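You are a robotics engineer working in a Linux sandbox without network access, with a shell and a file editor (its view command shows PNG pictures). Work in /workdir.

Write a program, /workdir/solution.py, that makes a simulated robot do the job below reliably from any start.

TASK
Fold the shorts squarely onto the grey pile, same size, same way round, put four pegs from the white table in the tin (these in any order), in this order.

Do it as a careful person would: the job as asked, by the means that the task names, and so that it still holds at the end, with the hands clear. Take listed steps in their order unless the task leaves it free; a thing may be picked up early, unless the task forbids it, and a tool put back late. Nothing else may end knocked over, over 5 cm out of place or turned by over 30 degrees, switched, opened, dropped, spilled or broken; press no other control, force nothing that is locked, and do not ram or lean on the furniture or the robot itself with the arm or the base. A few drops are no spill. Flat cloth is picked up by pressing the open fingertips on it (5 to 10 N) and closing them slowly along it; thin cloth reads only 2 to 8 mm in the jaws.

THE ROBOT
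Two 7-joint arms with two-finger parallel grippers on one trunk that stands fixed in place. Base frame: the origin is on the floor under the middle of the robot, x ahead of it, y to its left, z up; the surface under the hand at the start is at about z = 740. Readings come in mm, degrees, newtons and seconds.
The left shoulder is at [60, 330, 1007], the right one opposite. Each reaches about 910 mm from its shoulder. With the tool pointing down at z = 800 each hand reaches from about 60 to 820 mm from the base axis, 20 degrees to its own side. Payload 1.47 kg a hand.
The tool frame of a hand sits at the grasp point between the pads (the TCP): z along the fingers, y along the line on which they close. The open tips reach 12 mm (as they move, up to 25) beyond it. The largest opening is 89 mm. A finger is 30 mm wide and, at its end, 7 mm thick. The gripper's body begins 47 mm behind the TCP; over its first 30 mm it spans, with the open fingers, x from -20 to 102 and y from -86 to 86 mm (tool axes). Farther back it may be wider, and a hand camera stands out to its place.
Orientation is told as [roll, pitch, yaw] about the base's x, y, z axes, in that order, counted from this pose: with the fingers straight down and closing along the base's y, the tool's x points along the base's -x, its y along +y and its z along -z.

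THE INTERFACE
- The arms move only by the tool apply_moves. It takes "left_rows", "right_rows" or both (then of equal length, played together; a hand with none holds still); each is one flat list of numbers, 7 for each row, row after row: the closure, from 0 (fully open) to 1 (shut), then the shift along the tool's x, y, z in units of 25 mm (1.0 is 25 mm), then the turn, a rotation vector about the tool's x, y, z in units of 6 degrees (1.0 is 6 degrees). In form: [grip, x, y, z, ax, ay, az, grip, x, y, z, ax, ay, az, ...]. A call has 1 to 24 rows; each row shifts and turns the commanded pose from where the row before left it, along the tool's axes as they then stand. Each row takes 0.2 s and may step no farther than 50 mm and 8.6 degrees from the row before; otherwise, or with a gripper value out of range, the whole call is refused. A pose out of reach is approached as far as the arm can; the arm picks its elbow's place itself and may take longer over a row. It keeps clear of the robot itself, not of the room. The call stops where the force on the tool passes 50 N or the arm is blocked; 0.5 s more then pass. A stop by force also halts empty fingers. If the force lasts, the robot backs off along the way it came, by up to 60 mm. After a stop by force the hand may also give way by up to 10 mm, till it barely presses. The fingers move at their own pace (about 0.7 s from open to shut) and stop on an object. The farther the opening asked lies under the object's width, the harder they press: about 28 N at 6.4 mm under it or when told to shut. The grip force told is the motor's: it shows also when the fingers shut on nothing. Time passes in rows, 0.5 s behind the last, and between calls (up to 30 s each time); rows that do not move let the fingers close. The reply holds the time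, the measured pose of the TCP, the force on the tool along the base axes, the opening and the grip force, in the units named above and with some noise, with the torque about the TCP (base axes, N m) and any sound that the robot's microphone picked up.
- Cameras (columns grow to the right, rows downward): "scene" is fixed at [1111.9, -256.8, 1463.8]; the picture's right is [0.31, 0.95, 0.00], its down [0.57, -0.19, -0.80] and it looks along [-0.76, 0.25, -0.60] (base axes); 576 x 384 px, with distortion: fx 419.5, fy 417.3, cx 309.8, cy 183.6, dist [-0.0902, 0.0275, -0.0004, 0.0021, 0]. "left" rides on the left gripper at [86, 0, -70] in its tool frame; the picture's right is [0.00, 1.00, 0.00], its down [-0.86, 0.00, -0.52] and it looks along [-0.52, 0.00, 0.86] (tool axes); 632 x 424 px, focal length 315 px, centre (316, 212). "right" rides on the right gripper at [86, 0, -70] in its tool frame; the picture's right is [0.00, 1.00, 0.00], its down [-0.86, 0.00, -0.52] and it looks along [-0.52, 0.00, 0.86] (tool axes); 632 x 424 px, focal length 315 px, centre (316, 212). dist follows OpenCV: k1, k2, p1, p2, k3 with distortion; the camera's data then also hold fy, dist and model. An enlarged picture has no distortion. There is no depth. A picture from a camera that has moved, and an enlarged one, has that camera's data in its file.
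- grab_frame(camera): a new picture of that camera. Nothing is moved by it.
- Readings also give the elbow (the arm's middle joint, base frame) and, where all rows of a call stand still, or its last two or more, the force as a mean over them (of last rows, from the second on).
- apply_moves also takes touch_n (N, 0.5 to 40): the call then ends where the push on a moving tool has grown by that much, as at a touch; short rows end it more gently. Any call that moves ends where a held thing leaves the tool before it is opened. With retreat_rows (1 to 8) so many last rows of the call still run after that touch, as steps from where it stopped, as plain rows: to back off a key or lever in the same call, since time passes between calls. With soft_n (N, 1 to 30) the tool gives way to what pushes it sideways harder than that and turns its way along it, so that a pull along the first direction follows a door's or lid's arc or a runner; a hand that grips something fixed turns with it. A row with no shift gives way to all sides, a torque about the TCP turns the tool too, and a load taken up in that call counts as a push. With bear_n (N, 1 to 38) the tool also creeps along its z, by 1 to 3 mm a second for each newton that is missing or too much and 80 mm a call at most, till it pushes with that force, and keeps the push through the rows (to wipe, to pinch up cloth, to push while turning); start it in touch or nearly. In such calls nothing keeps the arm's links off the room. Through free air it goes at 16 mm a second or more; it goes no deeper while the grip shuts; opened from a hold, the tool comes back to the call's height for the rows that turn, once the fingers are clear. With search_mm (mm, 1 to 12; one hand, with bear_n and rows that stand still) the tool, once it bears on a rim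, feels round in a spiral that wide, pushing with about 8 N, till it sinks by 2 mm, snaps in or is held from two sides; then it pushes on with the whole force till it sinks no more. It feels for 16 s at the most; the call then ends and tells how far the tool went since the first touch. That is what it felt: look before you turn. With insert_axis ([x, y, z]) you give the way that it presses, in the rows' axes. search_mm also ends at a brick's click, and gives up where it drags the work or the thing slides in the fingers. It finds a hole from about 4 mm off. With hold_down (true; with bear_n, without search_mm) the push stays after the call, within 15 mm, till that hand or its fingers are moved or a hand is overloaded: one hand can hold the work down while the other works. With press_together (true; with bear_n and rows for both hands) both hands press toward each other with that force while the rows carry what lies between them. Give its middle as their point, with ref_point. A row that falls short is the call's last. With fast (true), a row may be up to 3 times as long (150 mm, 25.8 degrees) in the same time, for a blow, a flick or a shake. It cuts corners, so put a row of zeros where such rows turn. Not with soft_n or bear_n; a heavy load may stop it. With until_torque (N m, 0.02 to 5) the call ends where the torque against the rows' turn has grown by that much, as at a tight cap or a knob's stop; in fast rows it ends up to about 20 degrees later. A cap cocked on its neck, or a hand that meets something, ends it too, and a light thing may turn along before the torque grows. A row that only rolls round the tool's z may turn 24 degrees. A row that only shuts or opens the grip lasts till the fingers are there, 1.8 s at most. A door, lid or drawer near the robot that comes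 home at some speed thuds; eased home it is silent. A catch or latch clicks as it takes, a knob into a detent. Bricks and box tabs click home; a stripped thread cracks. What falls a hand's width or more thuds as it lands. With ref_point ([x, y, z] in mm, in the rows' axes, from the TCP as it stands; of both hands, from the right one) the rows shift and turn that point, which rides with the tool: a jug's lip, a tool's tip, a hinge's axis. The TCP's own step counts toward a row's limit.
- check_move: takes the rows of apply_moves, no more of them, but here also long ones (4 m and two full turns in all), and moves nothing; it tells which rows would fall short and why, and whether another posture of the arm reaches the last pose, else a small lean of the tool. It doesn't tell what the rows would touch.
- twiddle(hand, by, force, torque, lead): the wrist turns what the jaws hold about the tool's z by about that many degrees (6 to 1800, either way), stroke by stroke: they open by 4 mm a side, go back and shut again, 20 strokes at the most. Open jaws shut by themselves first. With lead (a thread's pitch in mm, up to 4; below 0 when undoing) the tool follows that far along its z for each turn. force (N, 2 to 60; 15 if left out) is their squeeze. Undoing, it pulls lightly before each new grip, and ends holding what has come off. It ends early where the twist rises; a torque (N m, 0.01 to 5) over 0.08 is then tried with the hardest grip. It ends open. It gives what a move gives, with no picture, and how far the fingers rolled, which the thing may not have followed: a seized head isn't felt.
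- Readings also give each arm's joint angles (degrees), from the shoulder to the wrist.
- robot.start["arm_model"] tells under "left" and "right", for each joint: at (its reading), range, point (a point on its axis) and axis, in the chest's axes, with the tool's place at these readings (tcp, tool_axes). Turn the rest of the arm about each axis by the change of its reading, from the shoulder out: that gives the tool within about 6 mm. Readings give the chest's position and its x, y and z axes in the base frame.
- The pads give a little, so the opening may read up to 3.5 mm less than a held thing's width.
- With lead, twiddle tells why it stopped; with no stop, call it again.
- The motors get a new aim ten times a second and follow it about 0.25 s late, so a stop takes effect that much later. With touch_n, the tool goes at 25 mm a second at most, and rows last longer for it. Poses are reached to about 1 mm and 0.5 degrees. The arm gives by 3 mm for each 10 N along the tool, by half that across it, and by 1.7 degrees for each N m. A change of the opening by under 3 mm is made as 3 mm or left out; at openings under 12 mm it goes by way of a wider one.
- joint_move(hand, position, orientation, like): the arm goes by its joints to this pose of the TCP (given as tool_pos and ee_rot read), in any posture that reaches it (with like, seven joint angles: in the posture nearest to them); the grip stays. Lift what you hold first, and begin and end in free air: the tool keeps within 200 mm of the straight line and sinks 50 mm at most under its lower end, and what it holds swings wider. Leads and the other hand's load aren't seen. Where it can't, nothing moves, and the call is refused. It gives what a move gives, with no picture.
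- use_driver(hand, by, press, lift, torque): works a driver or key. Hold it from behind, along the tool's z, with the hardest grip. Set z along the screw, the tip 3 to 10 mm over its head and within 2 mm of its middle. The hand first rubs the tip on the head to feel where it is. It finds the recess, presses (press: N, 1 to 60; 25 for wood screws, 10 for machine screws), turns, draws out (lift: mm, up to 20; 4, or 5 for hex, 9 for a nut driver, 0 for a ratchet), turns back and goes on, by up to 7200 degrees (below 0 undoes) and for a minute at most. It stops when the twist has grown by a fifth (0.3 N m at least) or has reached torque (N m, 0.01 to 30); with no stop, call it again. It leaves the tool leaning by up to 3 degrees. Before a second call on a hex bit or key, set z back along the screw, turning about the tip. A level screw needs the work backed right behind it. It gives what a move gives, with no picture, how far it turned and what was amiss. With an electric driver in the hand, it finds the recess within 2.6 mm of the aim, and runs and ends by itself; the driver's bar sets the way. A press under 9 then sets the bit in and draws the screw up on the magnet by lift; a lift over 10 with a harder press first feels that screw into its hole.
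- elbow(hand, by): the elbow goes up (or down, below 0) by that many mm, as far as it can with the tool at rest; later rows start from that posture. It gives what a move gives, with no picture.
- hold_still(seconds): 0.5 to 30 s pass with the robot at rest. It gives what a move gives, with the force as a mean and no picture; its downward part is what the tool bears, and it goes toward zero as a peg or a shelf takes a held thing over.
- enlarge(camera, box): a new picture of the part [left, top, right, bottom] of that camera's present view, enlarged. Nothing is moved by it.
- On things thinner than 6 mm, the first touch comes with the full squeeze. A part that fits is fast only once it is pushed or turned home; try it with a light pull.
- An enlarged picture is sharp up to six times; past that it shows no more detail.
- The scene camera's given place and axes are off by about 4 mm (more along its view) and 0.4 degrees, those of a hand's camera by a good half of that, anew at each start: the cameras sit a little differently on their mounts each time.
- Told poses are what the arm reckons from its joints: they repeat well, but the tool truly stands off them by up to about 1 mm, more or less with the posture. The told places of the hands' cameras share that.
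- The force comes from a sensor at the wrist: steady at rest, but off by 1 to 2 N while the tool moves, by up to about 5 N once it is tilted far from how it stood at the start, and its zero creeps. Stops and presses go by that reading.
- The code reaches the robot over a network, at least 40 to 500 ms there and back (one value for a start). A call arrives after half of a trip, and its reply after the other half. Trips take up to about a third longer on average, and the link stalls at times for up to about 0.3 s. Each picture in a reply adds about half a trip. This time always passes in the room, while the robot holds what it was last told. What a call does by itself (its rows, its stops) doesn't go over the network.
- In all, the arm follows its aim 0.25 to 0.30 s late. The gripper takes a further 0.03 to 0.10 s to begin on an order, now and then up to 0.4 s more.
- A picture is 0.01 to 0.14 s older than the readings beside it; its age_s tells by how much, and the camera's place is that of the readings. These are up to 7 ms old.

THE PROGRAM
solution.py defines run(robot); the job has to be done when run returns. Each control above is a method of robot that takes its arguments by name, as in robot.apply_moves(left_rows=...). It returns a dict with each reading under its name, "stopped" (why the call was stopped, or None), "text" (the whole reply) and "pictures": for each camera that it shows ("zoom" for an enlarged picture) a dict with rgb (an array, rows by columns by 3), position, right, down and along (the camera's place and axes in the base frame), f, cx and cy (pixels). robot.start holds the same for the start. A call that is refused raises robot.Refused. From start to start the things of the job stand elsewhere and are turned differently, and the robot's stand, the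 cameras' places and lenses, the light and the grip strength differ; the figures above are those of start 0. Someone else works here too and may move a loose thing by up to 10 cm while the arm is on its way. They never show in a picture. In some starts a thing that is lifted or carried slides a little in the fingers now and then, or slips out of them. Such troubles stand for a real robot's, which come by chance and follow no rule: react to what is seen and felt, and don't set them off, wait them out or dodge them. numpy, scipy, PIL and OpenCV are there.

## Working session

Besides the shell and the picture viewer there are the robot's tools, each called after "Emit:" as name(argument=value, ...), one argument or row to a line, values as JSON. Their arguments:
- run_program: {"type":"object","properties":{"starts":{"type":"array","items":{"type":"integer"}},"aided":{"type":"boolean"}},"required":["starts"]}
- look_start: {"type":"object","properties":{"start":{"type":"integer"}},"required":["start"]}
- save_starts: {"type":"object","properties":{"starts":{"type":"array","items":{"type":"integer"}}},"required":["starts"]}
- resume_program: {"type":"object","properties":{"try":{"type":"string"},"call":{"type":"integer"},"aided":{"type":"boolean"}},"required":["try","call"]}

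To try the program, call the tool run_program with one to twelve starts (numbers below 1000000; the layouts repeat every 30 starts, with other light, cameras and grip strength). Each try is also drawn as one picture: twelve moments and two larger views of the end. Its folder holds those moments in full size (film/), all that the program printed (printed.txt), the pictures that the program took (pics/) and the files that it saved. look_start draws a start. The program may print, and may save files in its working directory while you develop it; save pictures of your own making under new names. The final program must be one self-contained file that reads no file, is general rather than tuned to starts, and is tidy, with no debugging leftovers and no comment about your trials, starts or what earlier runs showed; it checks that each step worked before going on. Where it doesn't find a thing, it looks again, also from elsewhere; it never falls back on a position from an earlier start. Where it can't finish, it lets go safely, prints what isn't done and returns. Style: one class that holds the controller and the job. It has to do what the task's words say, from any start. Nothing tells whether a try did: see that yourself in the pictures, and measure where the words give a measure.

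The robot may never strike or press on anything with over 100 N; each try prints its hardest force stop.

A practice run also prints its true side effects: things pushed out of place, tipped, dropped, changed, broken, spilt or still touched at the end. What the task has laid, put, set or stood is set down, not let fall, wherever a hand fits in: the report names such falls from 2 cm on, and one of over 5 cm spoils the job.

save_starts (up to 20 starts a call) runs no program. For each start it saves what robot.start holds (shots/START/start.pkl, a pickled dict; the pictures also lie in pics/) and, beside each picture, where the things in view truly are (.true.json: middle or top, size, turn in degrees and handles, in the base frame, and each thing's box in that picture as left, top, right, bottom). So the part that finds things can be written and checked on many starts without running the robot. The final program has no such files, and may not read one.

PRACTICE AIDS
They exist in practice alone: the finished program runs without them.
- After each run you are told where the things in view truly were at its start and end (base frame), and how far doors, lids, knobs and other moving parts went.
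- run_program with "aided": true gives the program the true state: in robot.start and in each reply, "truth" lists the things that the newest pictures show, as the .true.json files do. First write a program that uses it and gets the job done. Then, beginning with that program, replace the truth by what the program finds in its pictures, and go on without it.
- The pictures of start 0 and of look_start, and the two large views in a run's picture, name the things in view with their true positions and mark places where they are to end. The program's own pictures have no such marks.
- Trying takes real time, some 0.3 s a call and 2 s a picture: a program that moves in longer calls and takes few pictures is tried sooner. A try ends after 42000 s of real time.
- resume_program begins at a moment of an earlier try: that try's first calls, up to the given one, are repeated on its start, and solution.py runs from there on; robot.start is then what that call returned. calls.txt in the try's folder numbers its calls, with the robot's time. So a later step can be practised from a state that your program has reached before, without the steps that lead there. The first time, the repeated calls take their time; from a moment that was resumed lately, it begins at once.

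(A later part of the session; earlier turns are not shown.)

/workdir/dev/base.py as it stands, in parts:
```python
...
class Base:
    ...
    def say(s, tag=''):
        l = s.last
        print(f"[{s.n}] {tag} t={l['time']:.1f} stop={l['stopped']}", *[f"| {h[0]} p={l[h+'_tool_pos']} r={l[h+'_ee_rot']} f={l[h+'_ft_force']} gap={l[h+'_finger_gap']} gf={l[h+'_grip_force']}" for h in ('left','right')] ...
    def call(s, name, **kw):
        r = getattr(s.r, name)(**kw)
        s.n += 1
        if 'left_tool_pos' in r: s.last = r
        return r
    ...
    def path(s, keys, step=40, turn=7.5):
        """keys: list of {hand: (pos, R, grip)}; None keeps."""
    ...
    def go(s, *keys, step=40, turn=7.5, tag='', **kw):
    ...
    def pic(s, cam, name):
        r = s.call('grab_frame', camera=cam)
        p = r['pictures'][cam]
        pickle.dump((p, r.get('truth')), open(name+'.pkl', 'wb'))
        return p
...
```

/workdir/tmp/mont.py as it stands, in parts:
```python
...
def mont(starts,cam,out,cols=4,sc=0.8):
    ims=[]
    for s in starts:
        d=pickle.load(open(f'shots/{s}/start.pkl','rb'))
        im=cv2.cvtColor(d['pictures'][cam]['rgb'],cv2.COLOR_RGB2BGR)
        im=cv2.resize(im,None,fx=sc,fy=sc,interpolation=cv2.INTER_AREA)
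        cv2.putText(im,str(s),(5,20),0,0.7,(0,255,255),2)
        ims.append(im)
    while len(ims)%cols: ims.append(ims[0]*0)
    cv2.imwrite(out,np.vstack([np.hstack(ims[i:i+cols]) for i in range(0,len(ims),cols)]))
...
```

```bash
cd /workdir; ls -R runs/003_start2; cat runs/003_start2/calls.txt; cat runs/003_start2/printed.txt | tail -5
```

```text
runs/003_start2:
calls.txt
film
film.png
l_top.pkl
pics
printed.txt
r_side.pkl
r_top.pkl
r_top2.pkl
s0.pkl
solution.py

runs/003_start2/film:
00_0s.png
01_0s.png
02_0s.png
03_3s.png
04_3s.png
05_3s.png
06_3s.png
07_3s.png
08_3s.png
09_8s.png
10_8s.png
11_8s.png

runs/003_start2/pics:
000_left.json
000_left.png
000_right.json
000_right.png
000_scene.json
000_scene.png
002_right.json
002_right.png
003_right.json
003_right.png
004_left.json
004_left.png
005_scene.json
005_scene.png
007_right.json
007_right.png
009_right.json
009_right.png
1 3.1 s apply_moves
2 3.2 s grab_frame
3 3.3 s grab_frame
4 3.4 s grab_frame
5 3.5 s grab_frame
6 4.6 s apply_moves
7 4.7 s grab_frame
8 7.8 s apply_moves
9 7.8 s grab_frame
dict_keys([])
dict_keys(['stopped', 'text', 'taken', 'truth', 'pictures'])
taken
[6]  t=4.6 stop=None | l p=[556.2, 135.7, 1114.9] r=[0.1, 14.1, 0.2] f=[-0.4, -0.1, 0.4] gap=88.9 gf=0.0 | r p=[607.4, -404.7, 1058.1] r=[-0.2, 21.0, -0.2] f=[-0.1, 0.0, 0.3] gap=88.9 gf=0.0
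[8]  t=7.8 stop=None | l p=[556.2, 135.7, 1114.8] r=[0.1, 14.1, 0.2] f=[-0.1, -0.3, 0.1] gap=88.9 gf=0.1 | r p=[559.0, -200.0, 859.1] r=[-25.2, 0.1, -89.9] f=[-1.0, 0.0, 0.1] gap=88.9 gf=0.0
```

View /workdir/runs/003_start2/film.png

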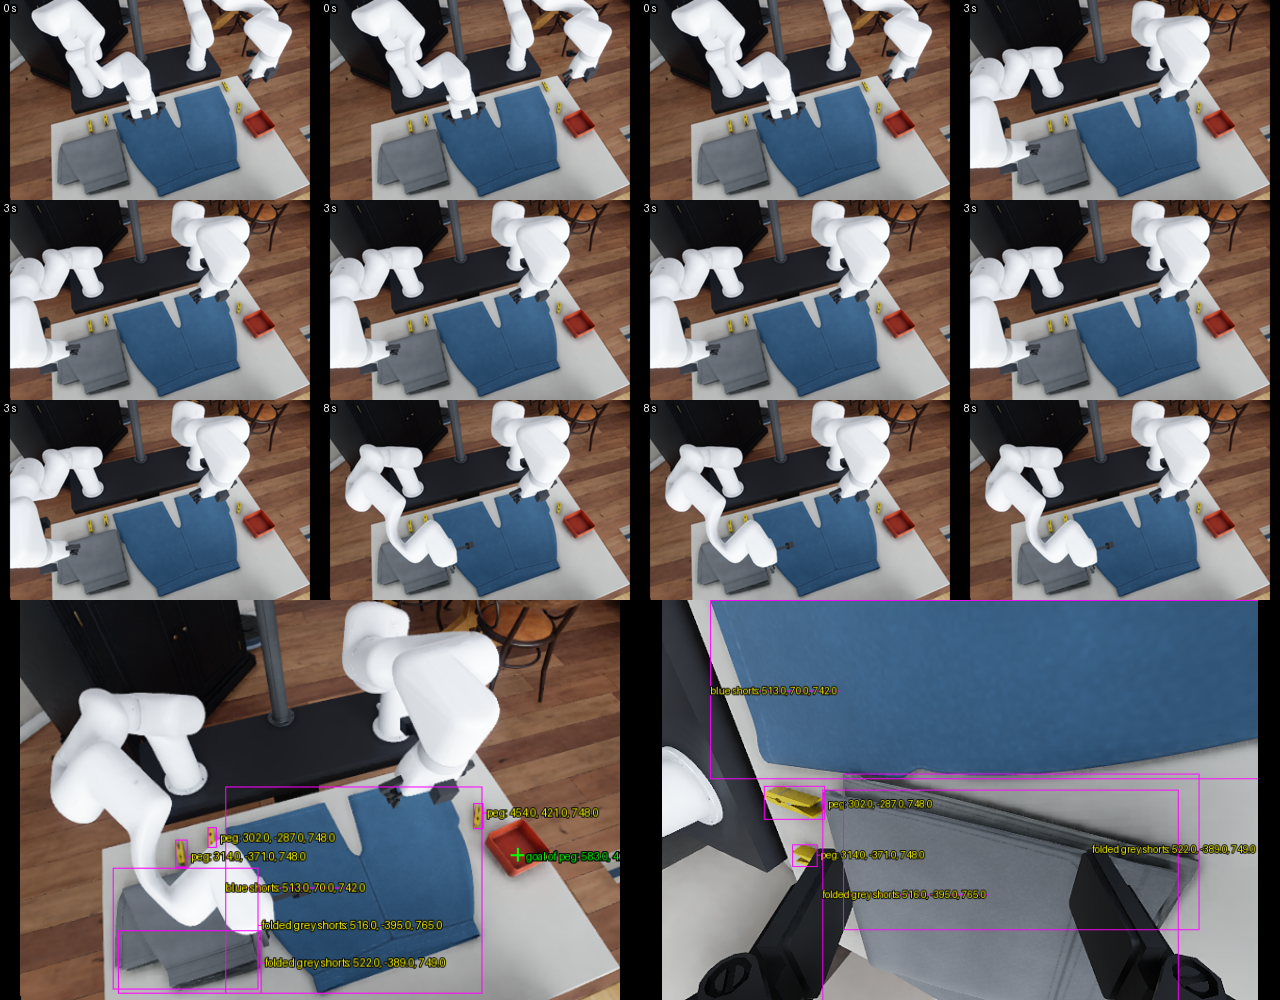

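```bash
cd /workdir; cat > dev/vis.py <<'E'
import pickle, cv2, numpy as np, json
def loadpic(path):
    p=json.load(open(path[:-4]+'.json'))
    p={k:(np.array(v) if isinstance(v,list) else v) for k,v in p.items()}
    p['rgb']=cv2.cvtColor(cv2.imread(path),cv2.COLOR_BGR2RGB)
    return p
def project(p,P):
    d=P-np.asarray(p['position'])
    z=d@np.asarray(p['along']); x=d@np.asarray(p['right'])/z; y=d@np.asarray(p['down'])/z
    if 'dist' in p and p['dist'] is not None:
        k1,k2,p1,p2,k3=p['dist']; r2=x*x+y*y; k=1+r2*(k1+r2*(k2+r2*k3))
        x,y=x*k+2*p1*x*y+p2*(r2+2*x*x), y*k+p1*(r2+2*y*y)+2*p2*x*y
    return p['cx']+p['f']*x, p['cy']+p.get('fy',p['f'])*y, z
def ortho(p,x0,x1,y0,y1,z,res=1.0,grid=True):
    xs=np.arange(x1,x0,-res); ys=np.arange(y1,y0,-res)
    X,Y=np.meshgrid(xs,ys,indexing='ij')
    u,v,w=project(p,np.stack([X,Y,np.full_like(X,z)],-1))
    u[w<=0]=-1
    im=cv2.remap(p['rgb'],(u-0.5).astype(np.float32),(v-0.5).astype(np.float32),cv2.INTER_CUBIC)
    im=cv2.cvtColor(im,cv2.COLOR_RGB2BGR)
    if grid:
        for x in range(int(np.ceil(x0/50))*50,int(x1),50):
            r=int((x1-x)/res)
            cv2.putText(im,str(x),(2,r+4),0,0.35,(0,0,255),1)
            for y in range(int(np.ceil(y0/50))*50,int(y1),50):
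                c=int((y1-y)/res); cv2.drawMarker(im,(c,r),(0,255,255),cv2.MARKER_CROSS,4)
        for y in range(int(np.ceil(y0/100))*100,int(y1),100):
            cv2.putText(im,str(y),(int((y1-y)/res)-12,10),0,0.35,(0,0,255),1)
    return im
E
python3 -c "
import sys; sys.path.insert(0,'dev')
from vis import *
a=ortho(loadpic('runs/003_start2/pics/003_right.png'),300,720,-620,-180,773,0.55)
b=ortho(loadpic('runs/003_start2/pics/005_scene.png'),300,720,-620,-180,773,0.55)
cv2.imwrite('tmp/a.png',np.hstack([a,b]))
"
```

```text
(no output)
```

View /workdir/tmp/a.png

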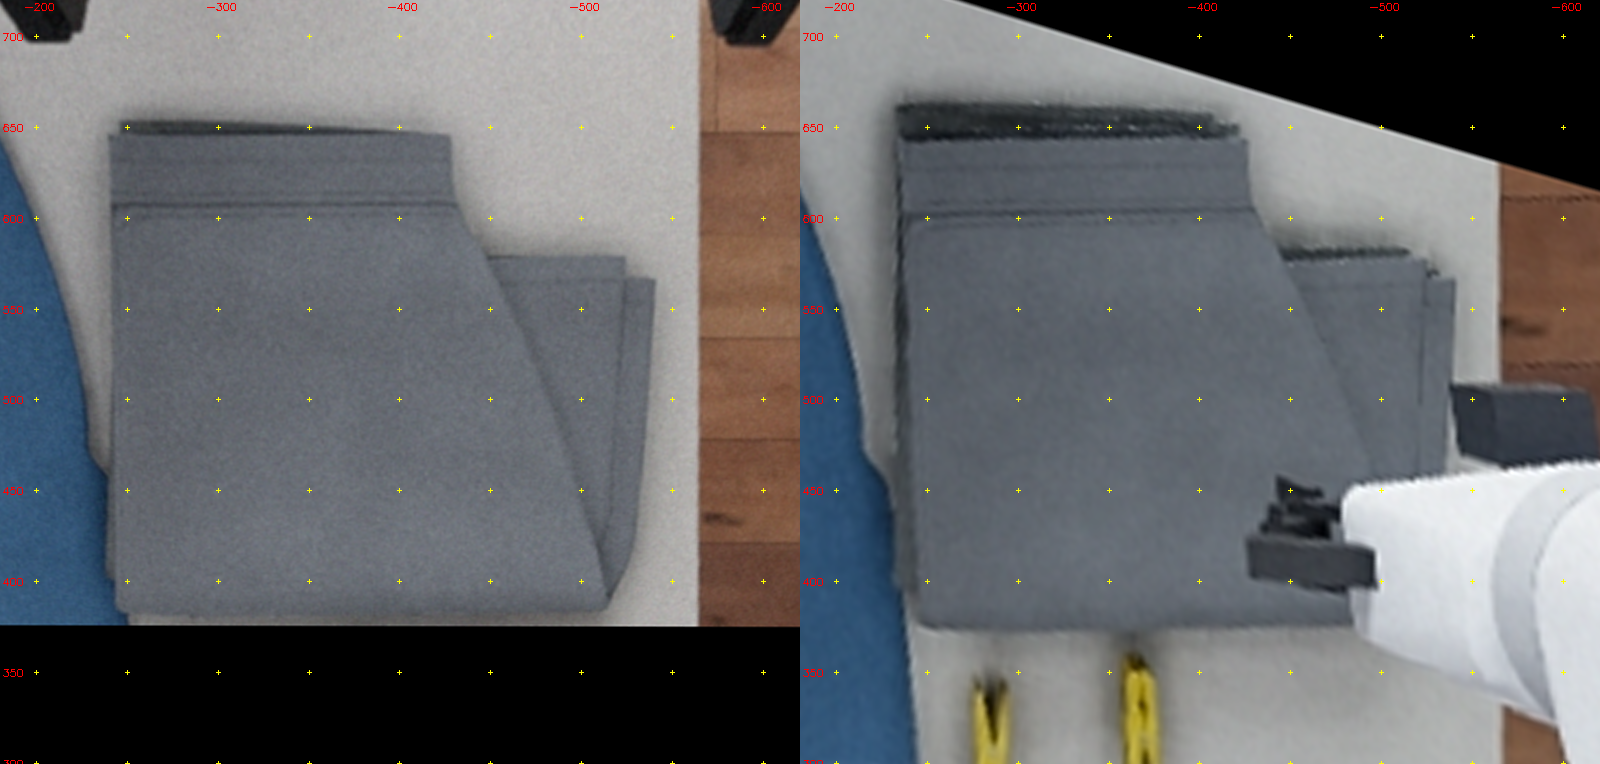

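View /workdir/runs/003_start2/pics/004_left.png

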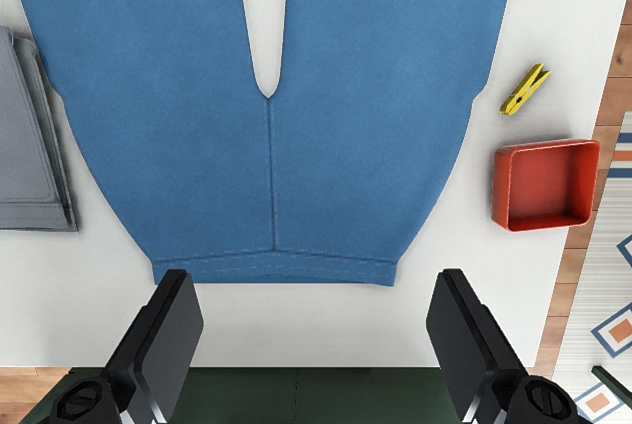

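```bash
cd /workdir; cat > dev/kin.py <<'E'
import numpy as np, pickle
from scipy.spatial.transform import Rotation as Rot
R0 = np.diag([-1.0, 1.0, -1.0])
def rot(roll=0, pitch=0, yaw=0):
    return Rot.from_euler('xyz', [roll, pitch, yaw], degrees=True).as_matrix() @ R0
def rodr(a,t):
    K=np.array([[0,-a[2],a[1]],[a[2],0,-a[0]],[-a[1],a[0],0]])
    return np.eye(3)+np.sin(t)*K+(1-np.cos(t))*K@K
class Arm:
    def __init__(s,start,h):
        m=start['arm_model'][h]; c=np.array(start['chest position'])
        s.q0=np.array(m['at']); s.rng=np.array(m['range']); s.pt=np.array(m['point'])+c; s.ax=np.array(m['axis']); s.ax/=np.linalg.norm(s.ax,axis=1)[:,None]
        s.tcp=np.array(m['tcp'])+c; s.R=np.array(m['tool_axes']).T
    def fk(s,q):
        R=np.eye(3); t=np.zeros(3); P=[];A=[]
        for i in range(7):
            p=R@s.pt[i]+t; a=R@s.ax[i]; P.append(p);A.append(a)
            Q=rodr(a,np.radians(q[i]-s.q0[i])); R=Q@R; t=Q@(t-p)+p
        return R@s.tcp+t, R@s.R, np.array(P), np.array(A)
    def ik(s,p,R,q,it=60,qn=None):
        q=np.array(q,float)
        for k in range(it):
            x,Q,P,A=s.fk(q)
            e=np.r_[p-x,200*Rot.from_matrix(R@Q.T).as_rotvec()]
            if np.linalg.norm(e)<0.3: break
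            J=np.vstack([np.cross(A,x-P).T,200*A.T])
            n=np.linalg.norm(e)
            if n>80: e=e*80/n
            dq=J.T@np.linalg.solve(J@J.T+100*np.eye(6),e)
            q=np.clip(q+np.degrees(dq),s.rng[:,0]+2,s.rng[:,1]-2)
        x,Q,P,A=s.fk(q)
        return q,np.linalg.norm(p-x),np.degrees(Rot.from_matrix(R@Q.T).magnitude())
E
python3 -c "
import sys; sys.path.insert(0,'dev')
from kin import *
np.set_printoptions(precision=1,suppress=True)
st=pickle.load(open('shots/2/start.pkl','rb'))
L=Arm(st,'left');R=Arm(st,'right')
print(L.fk([-131.7, -56.9, 77.9, 43.6, 71.8, 135.2, 175.7])[0], R.fk([-19.9, 51.9, 56.4, 26.9, -42.7, 130.4, -175.1])[0])
for a in (L,R):
    x,Q,P,A=a.fk(np.zeros(7)); print(x,Q,P,A)
for s in range(30):
    st=pickle.load(open(f'shots/{s}/start.pkl','rb')); print(s,st['left_joint angles'],st['right_joint angles'])
"
cat > tmp/o.py <<'E'
import sys; sys.path.insert(0,'dev')
from vis import *
ims=[]
for s in [1,5,11,13,14,16,17,19,22,24,25,27]:
    d=pickle.load(open(f'shots/{s}/start.pkl','rb'))
    im=ortho(d['pictures']['scene'],100,1100,-850,750,742,3.0); cv2.putText(im,str(s),(40,40),0,0.8,(0,255,255),2); ims.append(im)
cv2.imwrite('tmp/a.png',np.vstack([np.hstack(ims[i:i+3]) for i in range(0,12,3)]))
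E
python3 tmp/o.py
```

```text
[ 556.9  135.2 1114.7] [ 600.4 -401.  1079.8]
[ -40.8  329.9 1889.3] [[-1.  0.  0.]
 [-0. -1.  0.]
 [ 0.  0.  1.]] [[  60.2  329.9 1007. ]
 [  60.2  329.9 1007. ]
 [  60.2  329.9 1300. ]
 [ 112.6  329.9 1300. ]
 [  35.2  329.9 1642.5]
 [  35.2  329.9 1642.5]
 [ -40.9  329.9 1739.5]] [[ 0.  0. -1.]
 [-0.  1.  0.]
 [ 0. -0. -1.]
 [-0.  1. -0.]
 [ 0. -0. -1.]
 [-0.  1. -0.]
 [-0. -0. -1.]]
[ -41.  -330.1 1889.4] [[-1. -0. -0.]
 [ 0. -1.  0.]
 [-0.  0.  1.]] [[  60.2 -330.1 1007. ]
 [  60.2 -330.1 1007. ]
 [  60.2 -330.1 1300. ]
 [ 112.7 -330.1 1300.1]
 [  35.2 -330.  1642.6]
 [  35.2 -330.  1642.6]
 [ -40.8 -330.1 1739.6]] [[ 0.  0.  1.]
 [ 0.  1.  0.]
 [-0.  0.  1.]
 [ 0.  1. -0.]
 [ 0.  0.  1.]
 [ 0.  1. -0.]
 [-0.  0.  1.]]
0 [63.3, -39.9, -35.4, 124.6, -21.9, 89.7, -145.2] [52.3, -9.8, -24.2, 123.2, -4.4, 65.8, -149.8]
1 [80.7, -46.6, -46.9, 120.0, -32.2, 94.9, -138.8] [43.7, -13.2, -5.0, 113.1, -1.2, 80.0, -141.0]
2 [-82.3, -19.2, 64.2, 113.6, 17.8, 75.7, 156.1] [7.3, 4.4, 21.7, 110.4, -1.8, 65.5, -150.3]
3 [58.8, -35.7, -54.1, 129.9, -29.3, 75.1, -161.2] [29.3, 0.0, 3.9, 112.0, 0.1, 67.9, -146.9]
4 [-71.2, -21.2, 42.8, 114.8, 14.4, 81.4, 147.4] [25.3, 5.4, 12.1, 105.7, -1.2, 69.1, -142.2]
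5 [-86.9, -14.6, 71.5, 104.9, 14.0, 80.1, 161.6] [35.9, -10.0, 3.7, 109.2, 0.8, 80.7, -140.6]
6 [-71.1, -33.6, 48.7, 122.2, 24.9, 82.4, 148.8] [6.9, 19.8, 30.8, 86.4, -10.3, 76.6, -141.4]
7 [108.2, -47.1, -82.9, 104.4, -46.7, 85.1, -146.5] [82.8, -22.5, -51.2, 123.3, -18.3, 72.2, -140.3]
8 [-46.2, -8.1, 33.0, 123.0, 4.8, 63.9, 164.4] [31.9, -5.9, -2.9, 119.3, -0.3, 66.5, -150.8]
9 [52.1, -37.3, -28.9, 125.9, -17.2, 88.0, -150.9] [46.9, -8.8, -17.5, 113.6, -2.7, 74.9, -149.9]
10 [76.3, -33.5, -58.8, 128.3, -29.7, 73.1, -148.2] [42.3, -8.0, -13.4, 117.7, -2.0, 70.1, -150.4]
11 [37.3, -23.6, -16.4, 126.7, -6.6, 76.2, -156.2] [46.2, -14.9, -8.0, 115.1, -1.9, 79.7, -141.0]
12 [-57.3, -26.0, 46.8, 126.6, 19.6, 72.8, 160.5] [37.8, -11.0, 1.4, 113.8, 0.3, 77.1, -140.8]
13 [53.8, -21.5, -16.4, 118.7, -6.0, 81.9, -140.7] [-58.3, 37.4, 87.5, 103.6, -38.6, 77.8, -142.1]
14 [-60.1, -38.8, 41.2, 126.6, 24.5, 85.0, 152.0] [16.8, 9.8, 20.2, 92.0, -3.4, 78.7, -142.7]
15 [-32.0, -28.3, 14.9, 124.0, 7.1, 83.6, 160.4] [36.5, 13.8, 7.3, 92.7, -1.8, 73.7, -136.0]
16 [90.2, -29.2, -66.6, 121.1, -27.8, 73.4, -144.9] [25.4, -4.2, 4.0, 120.7, 0.2, 63.5, -150.8]
17 [39.3, -15.3, -14.4, 122.2, -3.9, 72.7, -153.4] [61.7, -21.5, -22.6, 118.4, -8.2, 81.6, -138.3]
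18 [69.2, -30.5, -39.6, 122.2, -19.0, 82.6, -143.7] [26.9, -2.1, 4.1, 117.9, 0.2, 64.2, -149.0]
19 [66.8, -37.2, -38.7, 126.6, -22.3, 84.5, -143.5] [27.5, -2.9, 4.1, 110.0, 0.2, 72.8, -148.3]
20 [-25.6, -13.3, 5.9, 126.6, 1.5, 66.6, 159.5] [20.2, 5.7, 17.1, 107.7, -1.8, 66.9, -141.9]
21 [-57.8, -35.3, 44.8, 126.0, 24.3, 81.5, 157.4] [29.1, -0.6, 3.9, 109.4, 0.2, 71.2, -147.1]
22 [-84.9, -15.8, 14.3, 114.9, 3.9, 80.4, 108.2] [36.0, 11.6, 6.2, 83.9, -1.4, 84.5, -137.8]
23 [40.1, -12.8, -13.5, 117.6, -3.1, 74.9, -152.3] [83.3, -17.7, -50.2, 117.0, -14.0, 75.0, -141.9]
24 [-46.8, -23.9, 24.2, 120.6, 9.8, 81.4, 154.2] [43.6, 20.0, 4.2, 80.7, -1.5, 79.3, -132.1]
25 [20.0, 2.9, 10.9, 104.7, -0.6, 72.5, -149.0] [77.2, -36.1, -43.7, 120.6, -24.1, 87.4, -139.3]
26 [106.9, -44.7, -81.7, 100.3, -44.2, 88.4, -150.0] [55.5, -10.2, -25.7, 113.6, -4.5, 75.6, -148.7]
27 [-41.4, -15.2, 12.2, 113.3, 3.2, 81.6, 149.9] [31.8, 10.1, 9.7, 94.5, -1.7, 75.5, -138.2]
28 [-28.4, -16.1, 5.9, 117.5, 1.7, 78.7, 156.8] [20.8, 7.4, 17.8, 107.3, -2.5, 65.7, -140.6]
29 [67.7, -38.4, -39.4, 127.5, -23.4, 84.4, -142.8] [42.9, -8.3, -13.7, 111.9, -2.0, 76.0, -150.2]
```

View /workdir/tmp/a.png

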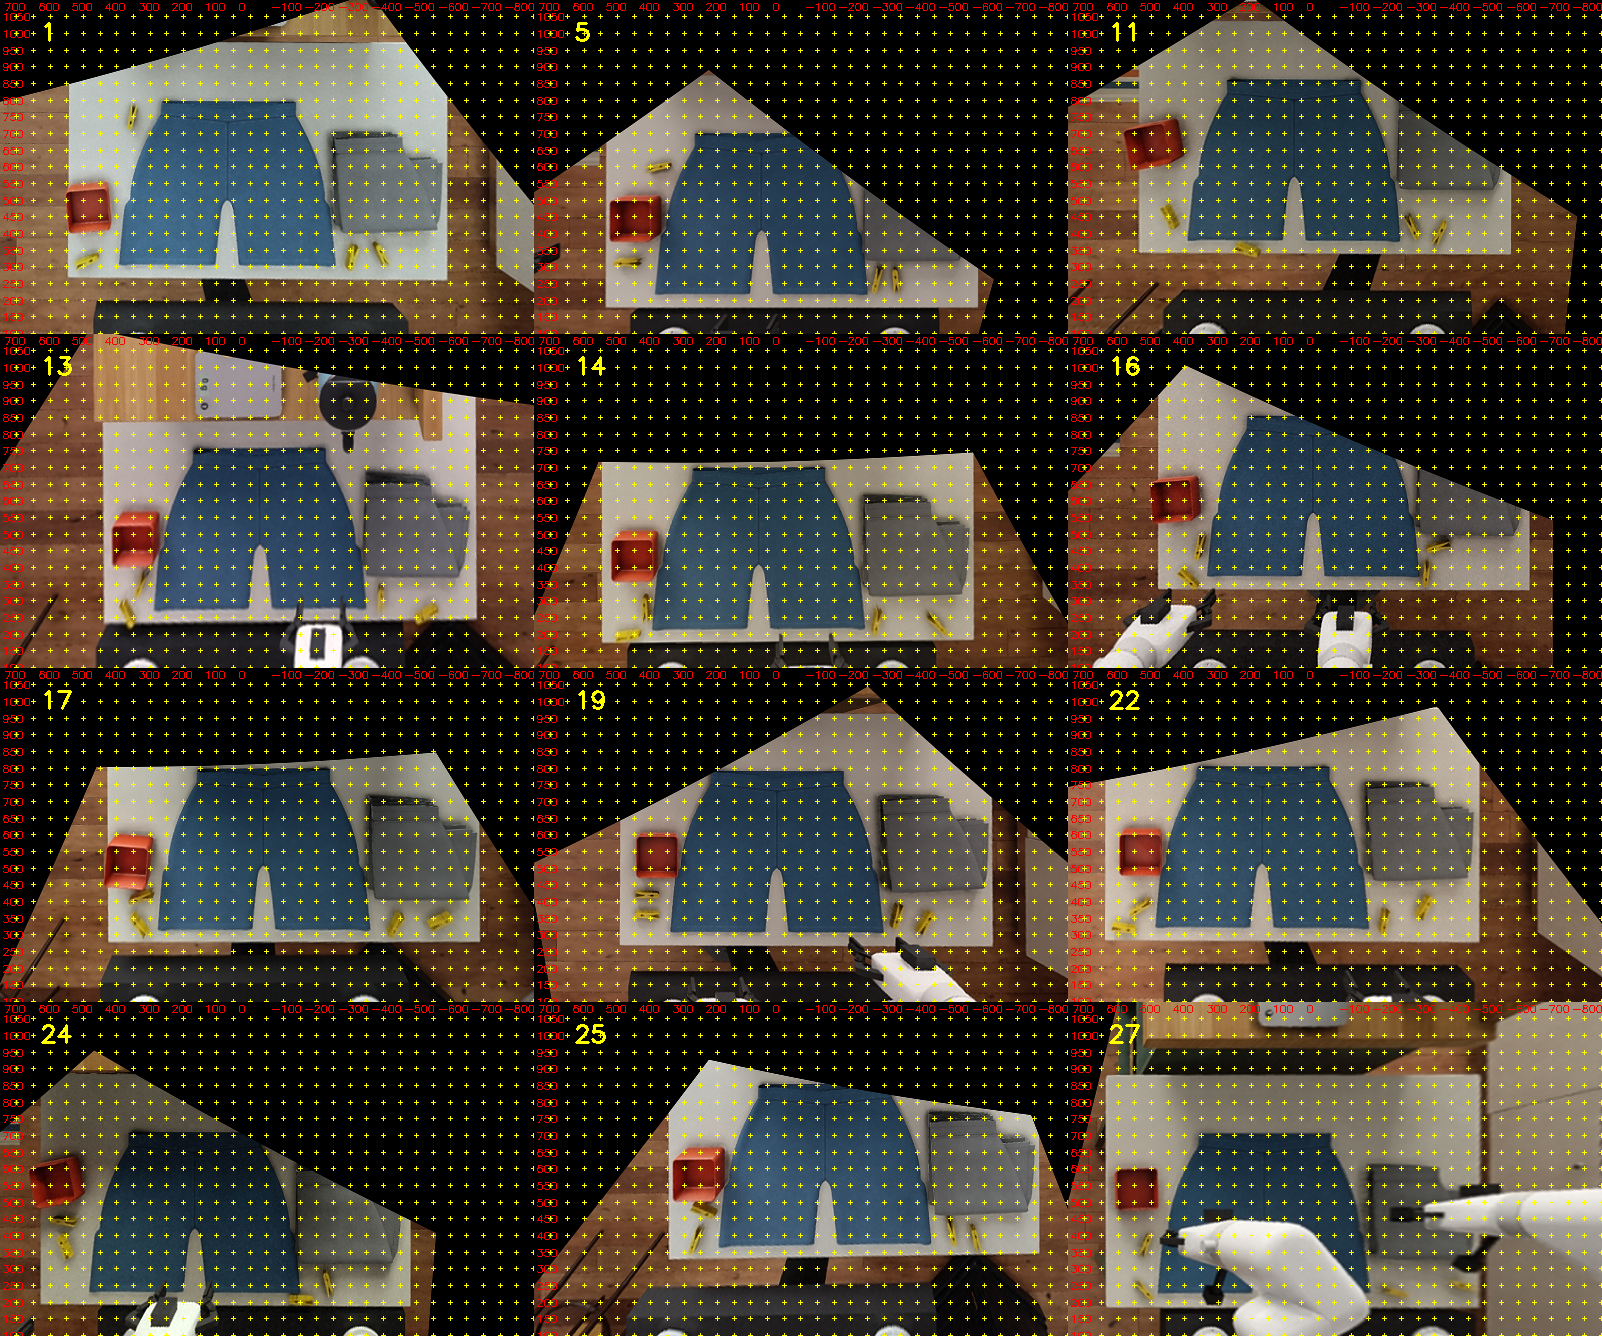

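```bash
cd /workdir; cat > dev/e2.py <<'E'
def shorts(t):
    return [x for x in t if x['name']=='blue shorts'][0]
def run(robot):
    b = Base(robot)
    S = shorts(robot.start['truth']); yc=S['neck'][1]; xw=S['neck'][0]
    r=b.call('joint_move', hand='left', position=[400,450,1000], orientation=[0,0,180], like=[0,0,0,110,0,70,0]); b.say(); print(r['text'])
    r=b.call('joint_move', hand='right', position=[xw-170,yc,900], orientation=[0,0,180], like=[40,20,0,90,0,70,40]); b.say(); print(r['text'])
    b.go({'right':([xw-170,yc,765],rot(0,0,180))})
    b.go({'right':(None,), },{'right':(None,)},{'right':(None,)},{'right':(None,)},{'right':(None,)},{'right':(None,)}, bear_n=7, tag='bear')
    b.go({'right':(None,None,1.0),'n':15}, bear_n=7, tag='close')
    print(b.last['text'])
    b.pic('right','a')
    b.go({'right':([xw-170,yc,850],None)}, step=20, tag='lift')
    b.pic('scene','s1')
    b.go({'right':([xw-170,yc,1000],None)}, step=20, tag='lift')
    b.pic('scene','s2')
    b.go({'right':([xw-170,yc,1130],None)}, step=20, tag='lift')
    b.pic('scene','s3')
    print(shorts(b.call('grab_frame',camera='scene')['truth']))
E
cat dev/base.py dev/e2.py > solution.py
```

```text
(no output)
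```

Emit:
run_program(
  starts=[14],
  aided=true,
)

```text
start 14: the program ran to its end; ended at 33 s after 13 calls; force stops 0; side effects: peg tin tipped; shorts is still touched; picture: runs/004_start14/film.png
truly, at the start (base frame, mm): blue shorts middle [463.0, 70.0, 742.0], its own corners (two of the hem, then the upper outer ends) [[225.0, 388.0, 745.0], [225.0, -248.0, 745.0], [705.0, -128.0, 746.0], [704.0, 265.0, 750.0]], the middle of its top edge [705.0, 70.0, 742.0], 100% lying open; peg middle [247.0, -280.0, 748.0], turned -13.0 degrees; peg tin top [460.0, 427.0, 744.0], turned -90.0 degrees; peg middle [211.0, 457.0, 748.0], turned 98.0 degrees; peg middle [239.0, -461.0, 748.0], turned 45.0 degrees; peg middle [293.0, 405.0, 748.0], turned -178.0 degrees; tin middle [460.0, 427.0, 763.0], turned -90.0 degrees
truly, at the end (base frame, mm): blue shorts middle [524.0, 69.0, 935.0], its own corners (two of the hem, then the upper outer ends) [[433.0, 78.0, 742.0], [416.0, -8.0, 742.0], [643.0, 78.0, 899.0], [595.0, 76.0, 880.0]], the middle of its top edge [536.0, 139.0, 1008.0], 16% lying open; peg middle [247.0, -280.0, 748.0], turned -13.0 degrees; peg tin top [519.0, 265.0, 784.0], turned -39.0 degrees; peg middle [211.0, 457.0, 748.0], turned 98.0 degrees; peg middle [239.0, -461.0, 748.0], turned 45.0 degrees; peg middle [293.0, 405.0, 748.0], turned -178.0 degrees; tin middle [509.0, 273.0, 798.0], turned -39.0 degrees
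7, -0.9, 83.0, 0.7, 64.4, 39.6]
right_elbow: [214.0, -199.0, 1225.2]
chest position: [-0.0, -0.0, 1006.9]
chest axes: [[1.0, 0.0, 0.0], [0.0, 1.0, 0.0], [0.0, 0.0, 1.0]]
[3]  t=11.0 stop=None | l p=[399.8, 449.9, 999.8] r=[0.0, 0.0, -180.0] f=[-0.2, -0.1, 0.1] gap=88.8 gf=0.0 | r p=[536.2, 71.0, 766.2] r=[0.1, 0.1, -179.9] f=[0.0, -0.2, 0.1] gap=88.8 gf=0.1
[4] bear t=13.0 stop=None | l p=[399.6, 449.9, 999.9] r=[0.0, 0.0, -180.0] f=[-0.3, 0.1, 0.2] gap=88.8 gf=0.1 | r p=[536.5, 71.5, 754.6] r=[0.1, 0.3, -179.9] f=[-1.8, -1.1, 6.6] gap=89.3 gf=0.6
[5] close t=24.3 stop=None | l p=[399.6, 449.9, 999.9] r=[0.0, 0.0, -180.0] f=[-0.3, -0.2, 0.0] gap=88.8 gf=0.1 | r p=[536.6, 73.1, 768.5] r=[-0.1, 0.4, -179.7] f=[-0.6, 1.7, 6.6] gap=6.5 gf=11.1
time: 24.3
left_tool_pos: [399.6, 449.9, 999.9]
left_ee_rot: [0.0, 0.0, -180.0]
left_ft_force: [-0.3, -0.2, 0.0]
left_mean force: [-0.22, -0.09, -0.02]
left_wrist_torque: [0.02, -0.04, 0.0]
left_finger_gap: 88.8
left_grip_force: 0.1
left_joint angles: [-17.5, -22.4, -1.7, 133.5, -0.7, 68.9, -18.8]
left_elbow: [-1.0, 312.1, 1298.1]
right_tool_pos: [536.6, 73.1, 768.5]
right_ee_rot: [-0.1, 0.4, -179.7]
right_ft_force: [-0.6, 1.7, 6.6]
right_mean force: [-0.39, 0.67, 7.79]
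right_wrist_torque: [0.0, 0.02, 0.0]
right_finger_gap: 6.5
right_grip_force: 11.1
right_joint angles: [40.7, 43.3, -0.6, 88.3, 0.3, 48.0, 39.9]
right_elbow: [242.0, -174.1, 1184.0]
right joints allow a turn about the tool's z of: [160.0, -240.0]
chest position: [-0.1, -0.0, 1006.9]
chest axes: [[1.0, 0.0, 0.0001], [0.0, 1.0, 0.0], [-0.0001, 0.0, 1.0]]
[7] lift t=27.2 stop=None | l p=[399.7, 449.9, 999.8] r=[0.0, 0.0, -180.0] f=[-0.2, -0.2, 0.0] gap=88.8 gf=0.0 | r p=[534.4, 67.7, 843.9] r=[-0.1, -0.1, 179.8] f=[-0.4, 0.5, -1.2] gap=6.5 gf=10.7
[9] lift t=29.9 stop=None | l p=[399.8, 449.9, 999.8] r=[0.0, 0.0, -180.0] f=[-0.3, -0.4, -0.2] gap=88.8 gf=0.0 | r p=[534.2, 69.4, 999.2] r=[-0.1, 0.0, 179.8] f=[0.0, 0.7, -2.4] gap=6.5 gf=11.1
[11] lift t=32.5 stop=None | l p=[399.8, 449.9, 999.8] r=[0.0, 0.0, -180.0] f=[-0.1, -0.1, -0.1] gap=88.8 gf=0.2 | r p=[534.2, 70.6, 1113.7] r=[-0.2, 0.1, 179.8] f=[-0.3, 0.3, -2.6] gap=6.5 gf=11.5
{'name': 'blue shorts', 'centre': [524.0, 69.0, 935.0], 'corners': [[416.0, -8.0, 742.0], [562.0, -67.0, 882.0], [644.0, 75.0, 899.0], [508.0, 192.0, 813.0]], 'top_z': 1115.0, 'own_corners': [[433.0, 78.0, 742.0], [416.0, -8.0, 742.0], [644.0, 75.0, 899.0], [596.0, 73.0, 880.0]], 'lies_open': 0.16, 'neck': [537.0, 140.0, 1007.0]}
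```

```bash
cd /workdir; d=$(ls -d runs/* | tail -1); echo $d; grep -v "^left_\|^chest" $d/printed.txt
```

```text
runs/004_start14
[1]  t=4.2 stop=None | l p=[399.8, 449.7, 999.6] r=[0.0, 0.0, 179.9] f=[-0.4, 0.5, -0.2] gap=88.8 gf=0.1 | r p=[491.6, -28.7, 1049.8] r=[0.0, 0.0, 0.0] f=[-0.2, -0.2, 0.2] gap=88.8 gf=0.0
time: 4.2
right_tool_pos: [491.6, -28.7, 1049.8]
right_ee_rot: [0.0, 0.0, 0.0]
right_ft_force: [-0.2, -0.2, 0.2]
right_wrist_torque: [0.03, -0.03, 0.0]
right_finger_gap: 88.8
right_grip_force: 0.0
right_joint angles: [16.8, 9.8, 20.2, 92.0, -3.5, 78.7, -142.7]
right_elbow: [149.0, -284.0, 1287.3]
[2]  t=8.7 stop=None | l p=[399.7, 449.9, 999.8] r=[0.0, 0.0, -180.0] f=[-0.1, 0.0, 0.2] gap=88.8 gf=0.0 | r p=[534.9, 69.7, 899.8] r=[-0.1, -0.1, -180.0] f=[0.4, 0.1, 0.1] gap=88.8 gf=0.2
time: 8.7
right_tool_pos: [534.9, 69.7, 899.8]
right_ee_rot: [-0.1, -0.1, -180.0]
right_ft_force: [0.4, 0.1, 0.1]
right_wrist_torque: [-0.02, 0.06, 0.0]
right_finger_gap: 88.8
right_grip_force: 0.2
right_joint angles: [40.7, 32.7, -0.9, 83.0, 0.7, 64.4, 39.6]
right_elbow: [214.0, -199.0, 1225.2]
[3]  t=11.0 stop=None | l p=[399.8, 449.9, 999.8] r=[0.0, 0.0, -180.0] f=[-0.2, -0.1, 0.1] gap=88.8 gf=0.0 | r p=[536.2, 71.0, 766.2] r=[0.1, 0.1, -179.9] f=[0.0, -0.2, 0.1] gap=88.8 gf=0.1
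[4] bear t=13.0 stop=None | l p=[399.6, 449.9, 999.9] r=[0.0, 0.0, -180.0] f=[-0.3, 0.1, 0.2] gap=88.8 gf=0.1 | r p=[536.5, 71.5, 754.6] r=[0.1, 0.3, -179.9] f=[-1.8, -1.1, 6.6] gap=89.3 gf=0.6
[5] close t=24.3 stop=None | l p=[399.6, 449.9, 999.9] r=[0.0, 0.0, -180.0] f=[-0.3, -0.2, 0.0] gap=88.8 gf=0.1 | r p=[536.6, 73.1, 768.5] r=[-0.1, 0.4, -179.7] f=[-0.6, 1.7, 6.6] gap=6.5 gf=11.1
time: 24.3
right_tool_pos: [536.6, 73.1, 768.5]
right_ee_rot: [-0.1, 0.4, -179.7]
right_ft_force: [-0.6, 1.7, 6.6]
right_mean force: [-0.39, 0.67, 7.79]
right_wrist_torque: [0.0, 0.02, 0.0]
right_finger_gap: 6.5
right_grip_force: 11.1
right_joint angles: [40.7, 43.3, -0.6, 88.3, 0.3, 48.0, 39.9]
right_elbow: [242.0, -174.1, 1184.0]
right joints allow a turn about the tool's z of: [160.0, -240.0]
[7] lift t=27.2 stop=None | l p=[399.7, 449.9, 999.8] r=[0.0, 0.0, -180.0] f=[-0.2, -0.2, 0.0] gap=88.8 gf=0.0 | r p=[534.4, 67.7, 843.9] r=[-0.1, -0.1, 179.8] f=[-0.4, 0.5, -1.2] gap=6.5 gf=10.7
[9] lift t=29.9 stop=None | l p=[399.8, 449.9, 999.8] r=[0.0, 0.0, -180.0] f=[-0.3, -0.4, -0.2] gap=88.8 gf=0.0 | r p=[534.2, 69.4, 999.2] r=[-0.1, 0.0, 179.8] f=[0.0, 0.7, -2.4] gap=6.5 gf=11.1
[11] lift t=32.5 stop=None | l p=[399.8, 449.9, 999.8] r=[0.0, 0.0, -180.0] f=[-0.1, -0.1, -0.1] gap=88.8 gf=0.2 | r p=[534.2, 70.6, 1113.7] r=[-0.2, 0.1, 179.8] f=[-0.3, 0.3, -2.6] gap=6.5 gf=11.5
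{'name': 'blue shorts', 'centre': [524.0, 69.0, 935.0], 'corners': [[416.0, -8.0, 742.0], [562.0, -67.0, 882.0], [644.0, 75.0, 899.0], [508.0, 192.0, 813.0]], 'top_z': 1115.0, 'own_corners': [[433.0, 78.0, 742.0], [416.0, -8.0, 742.0], [644.0, 75.0, 899.0], [596.0, 73.0, 880.0]], 'lies_open': 0.16, 'neck': [537.0, 140.0, 1007.0]}
```

View /workdir/runs/004_start14/film.png

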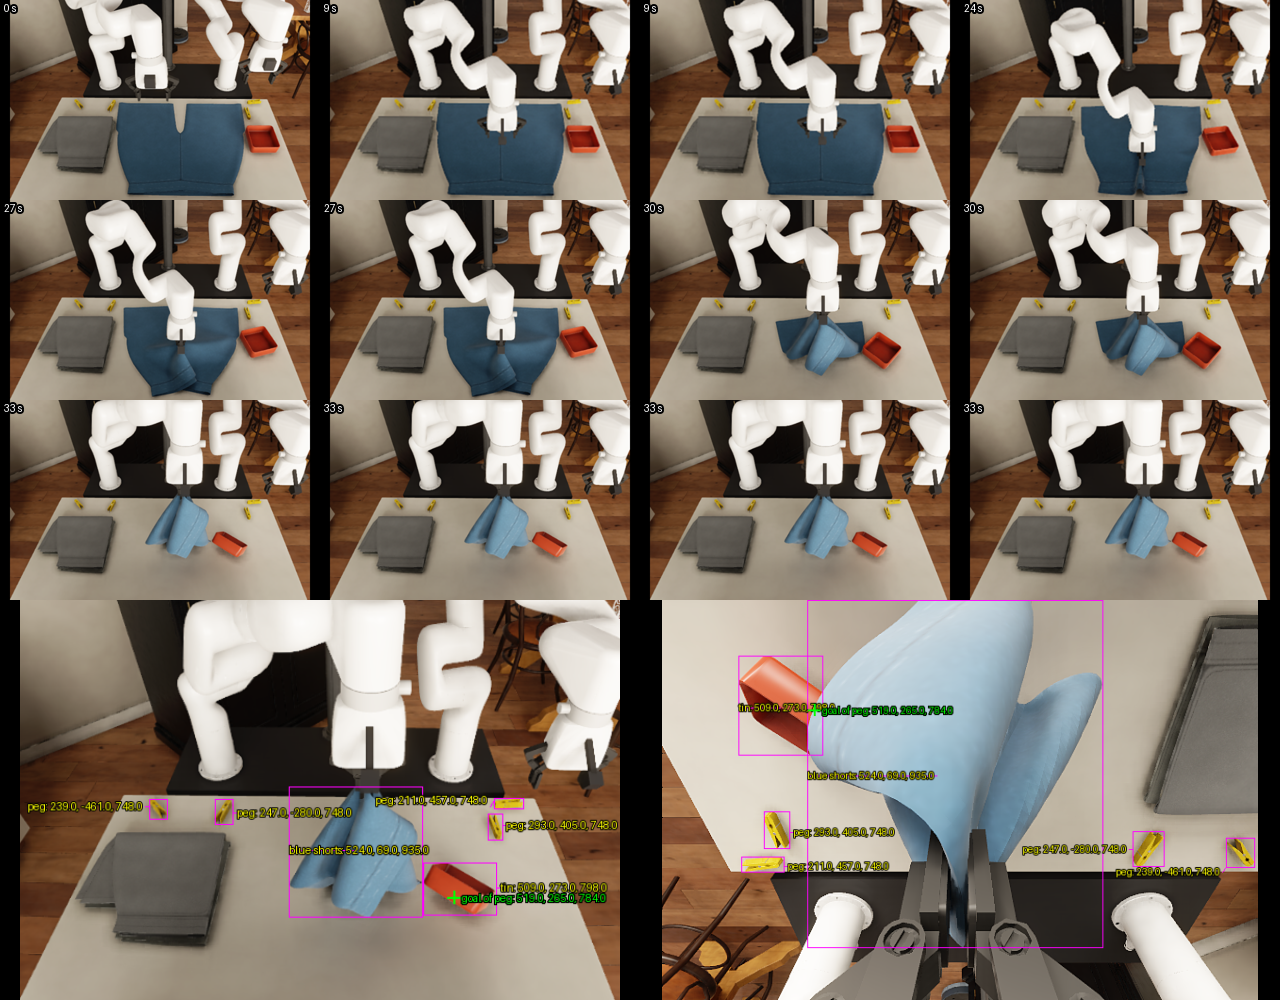

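```bash
cd /workdir; ls runs/004_start14/pics; python3 -c "
import sys; sys.path.insert(0,'dev')
from vis import *
d='runs/004_start14/pics/'
ims=[cv2.resize(cv2.imread(d+n)[130:384,180:540],None,fx=2.2,fy=2.2,interpolation=cv2.INTER_CUBIC) for n in ['000_scene.png','008_scene.png','010_scene.png','012_scene.png']]
cv2.imwrite('tmp/a.png',np.vstack([np.hstack(ims[:2]),np.hstack(ims[2:])]))
a=cv2.imread(d+'000_left.png'); b=cv2.imread(d+'006_right.png')
cv2.imwrite('tmp/b.png',cv2.resize(np.hstack([a,b]),None,fx=1.4,fy=1.4))
"
```

```text
000_left.json
000_left.png
000_right.json
000_right.png
000_scene.json
000_scene.png
008_right.json
008_right.png
010_scene.json
010_scene.png
012_scene.json
012_scene.png
014_scene.json
014_scene.png
015_scene.json
015_scene.png[ WARN:0@0.024] global loadsave.cpp:275 findDecoder imread_('runs/004_start14/pics/008_scene.png'): can't open/read file: check file path/integrity
Traceback (most recent call last):
  File "<string>", line 5, in <module>
    ims=[cv2.resize(cv2.imread(d+n)[130:384,180:540],None,fx=2.2,fy=2.2,interpolation=cv2.INTER_CUBIC) for n in ['000_scene.png','008_scene.png','010_scene.png','012_scene.png']]
                    ~~~~~~~~~~~~~~~^^^^^^^^^^^^^^^^^
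TypeError: 'NoneType' object is not subscriptable
```

View /workdir/tmp/a.png

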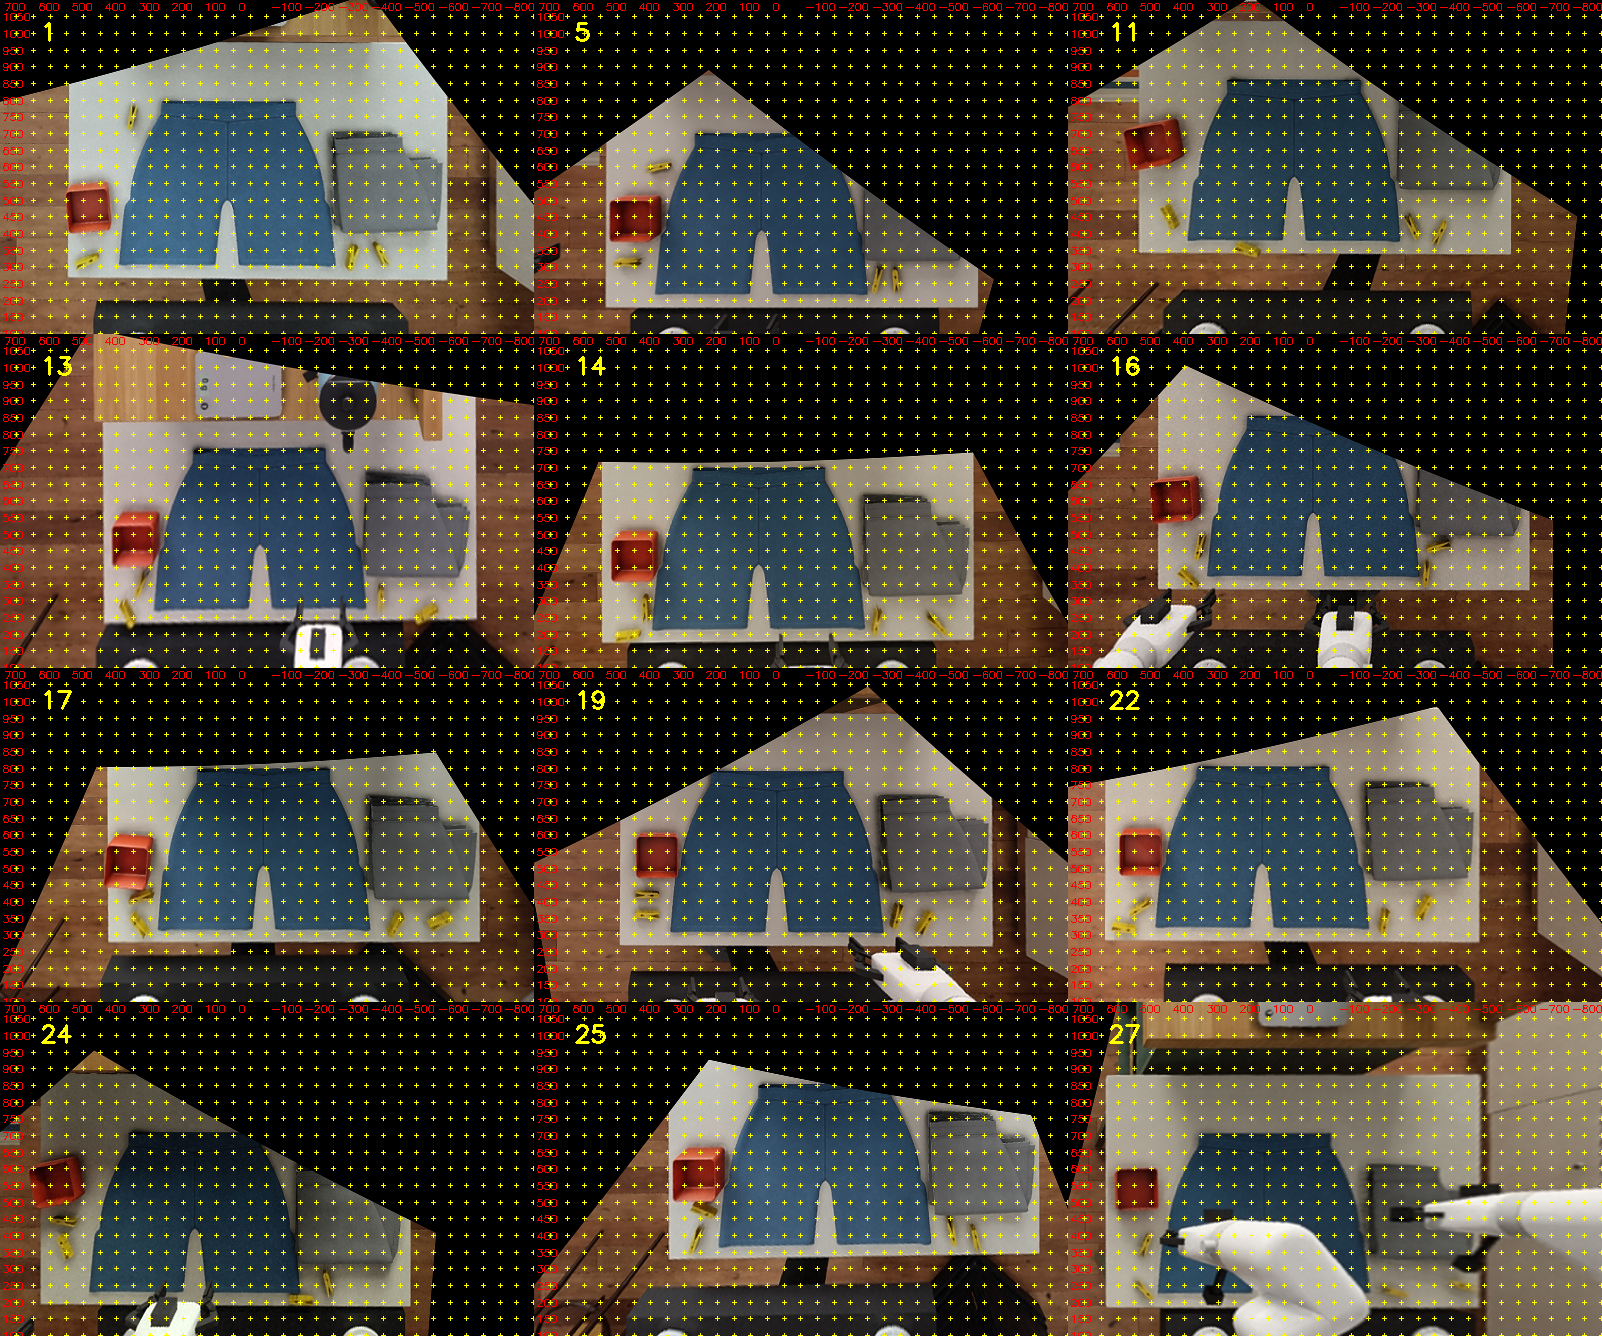

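View /workdir/tmp/b.png

```text
The path /workdir/tmp/b.png does not exist. Please provide a valid path.
```

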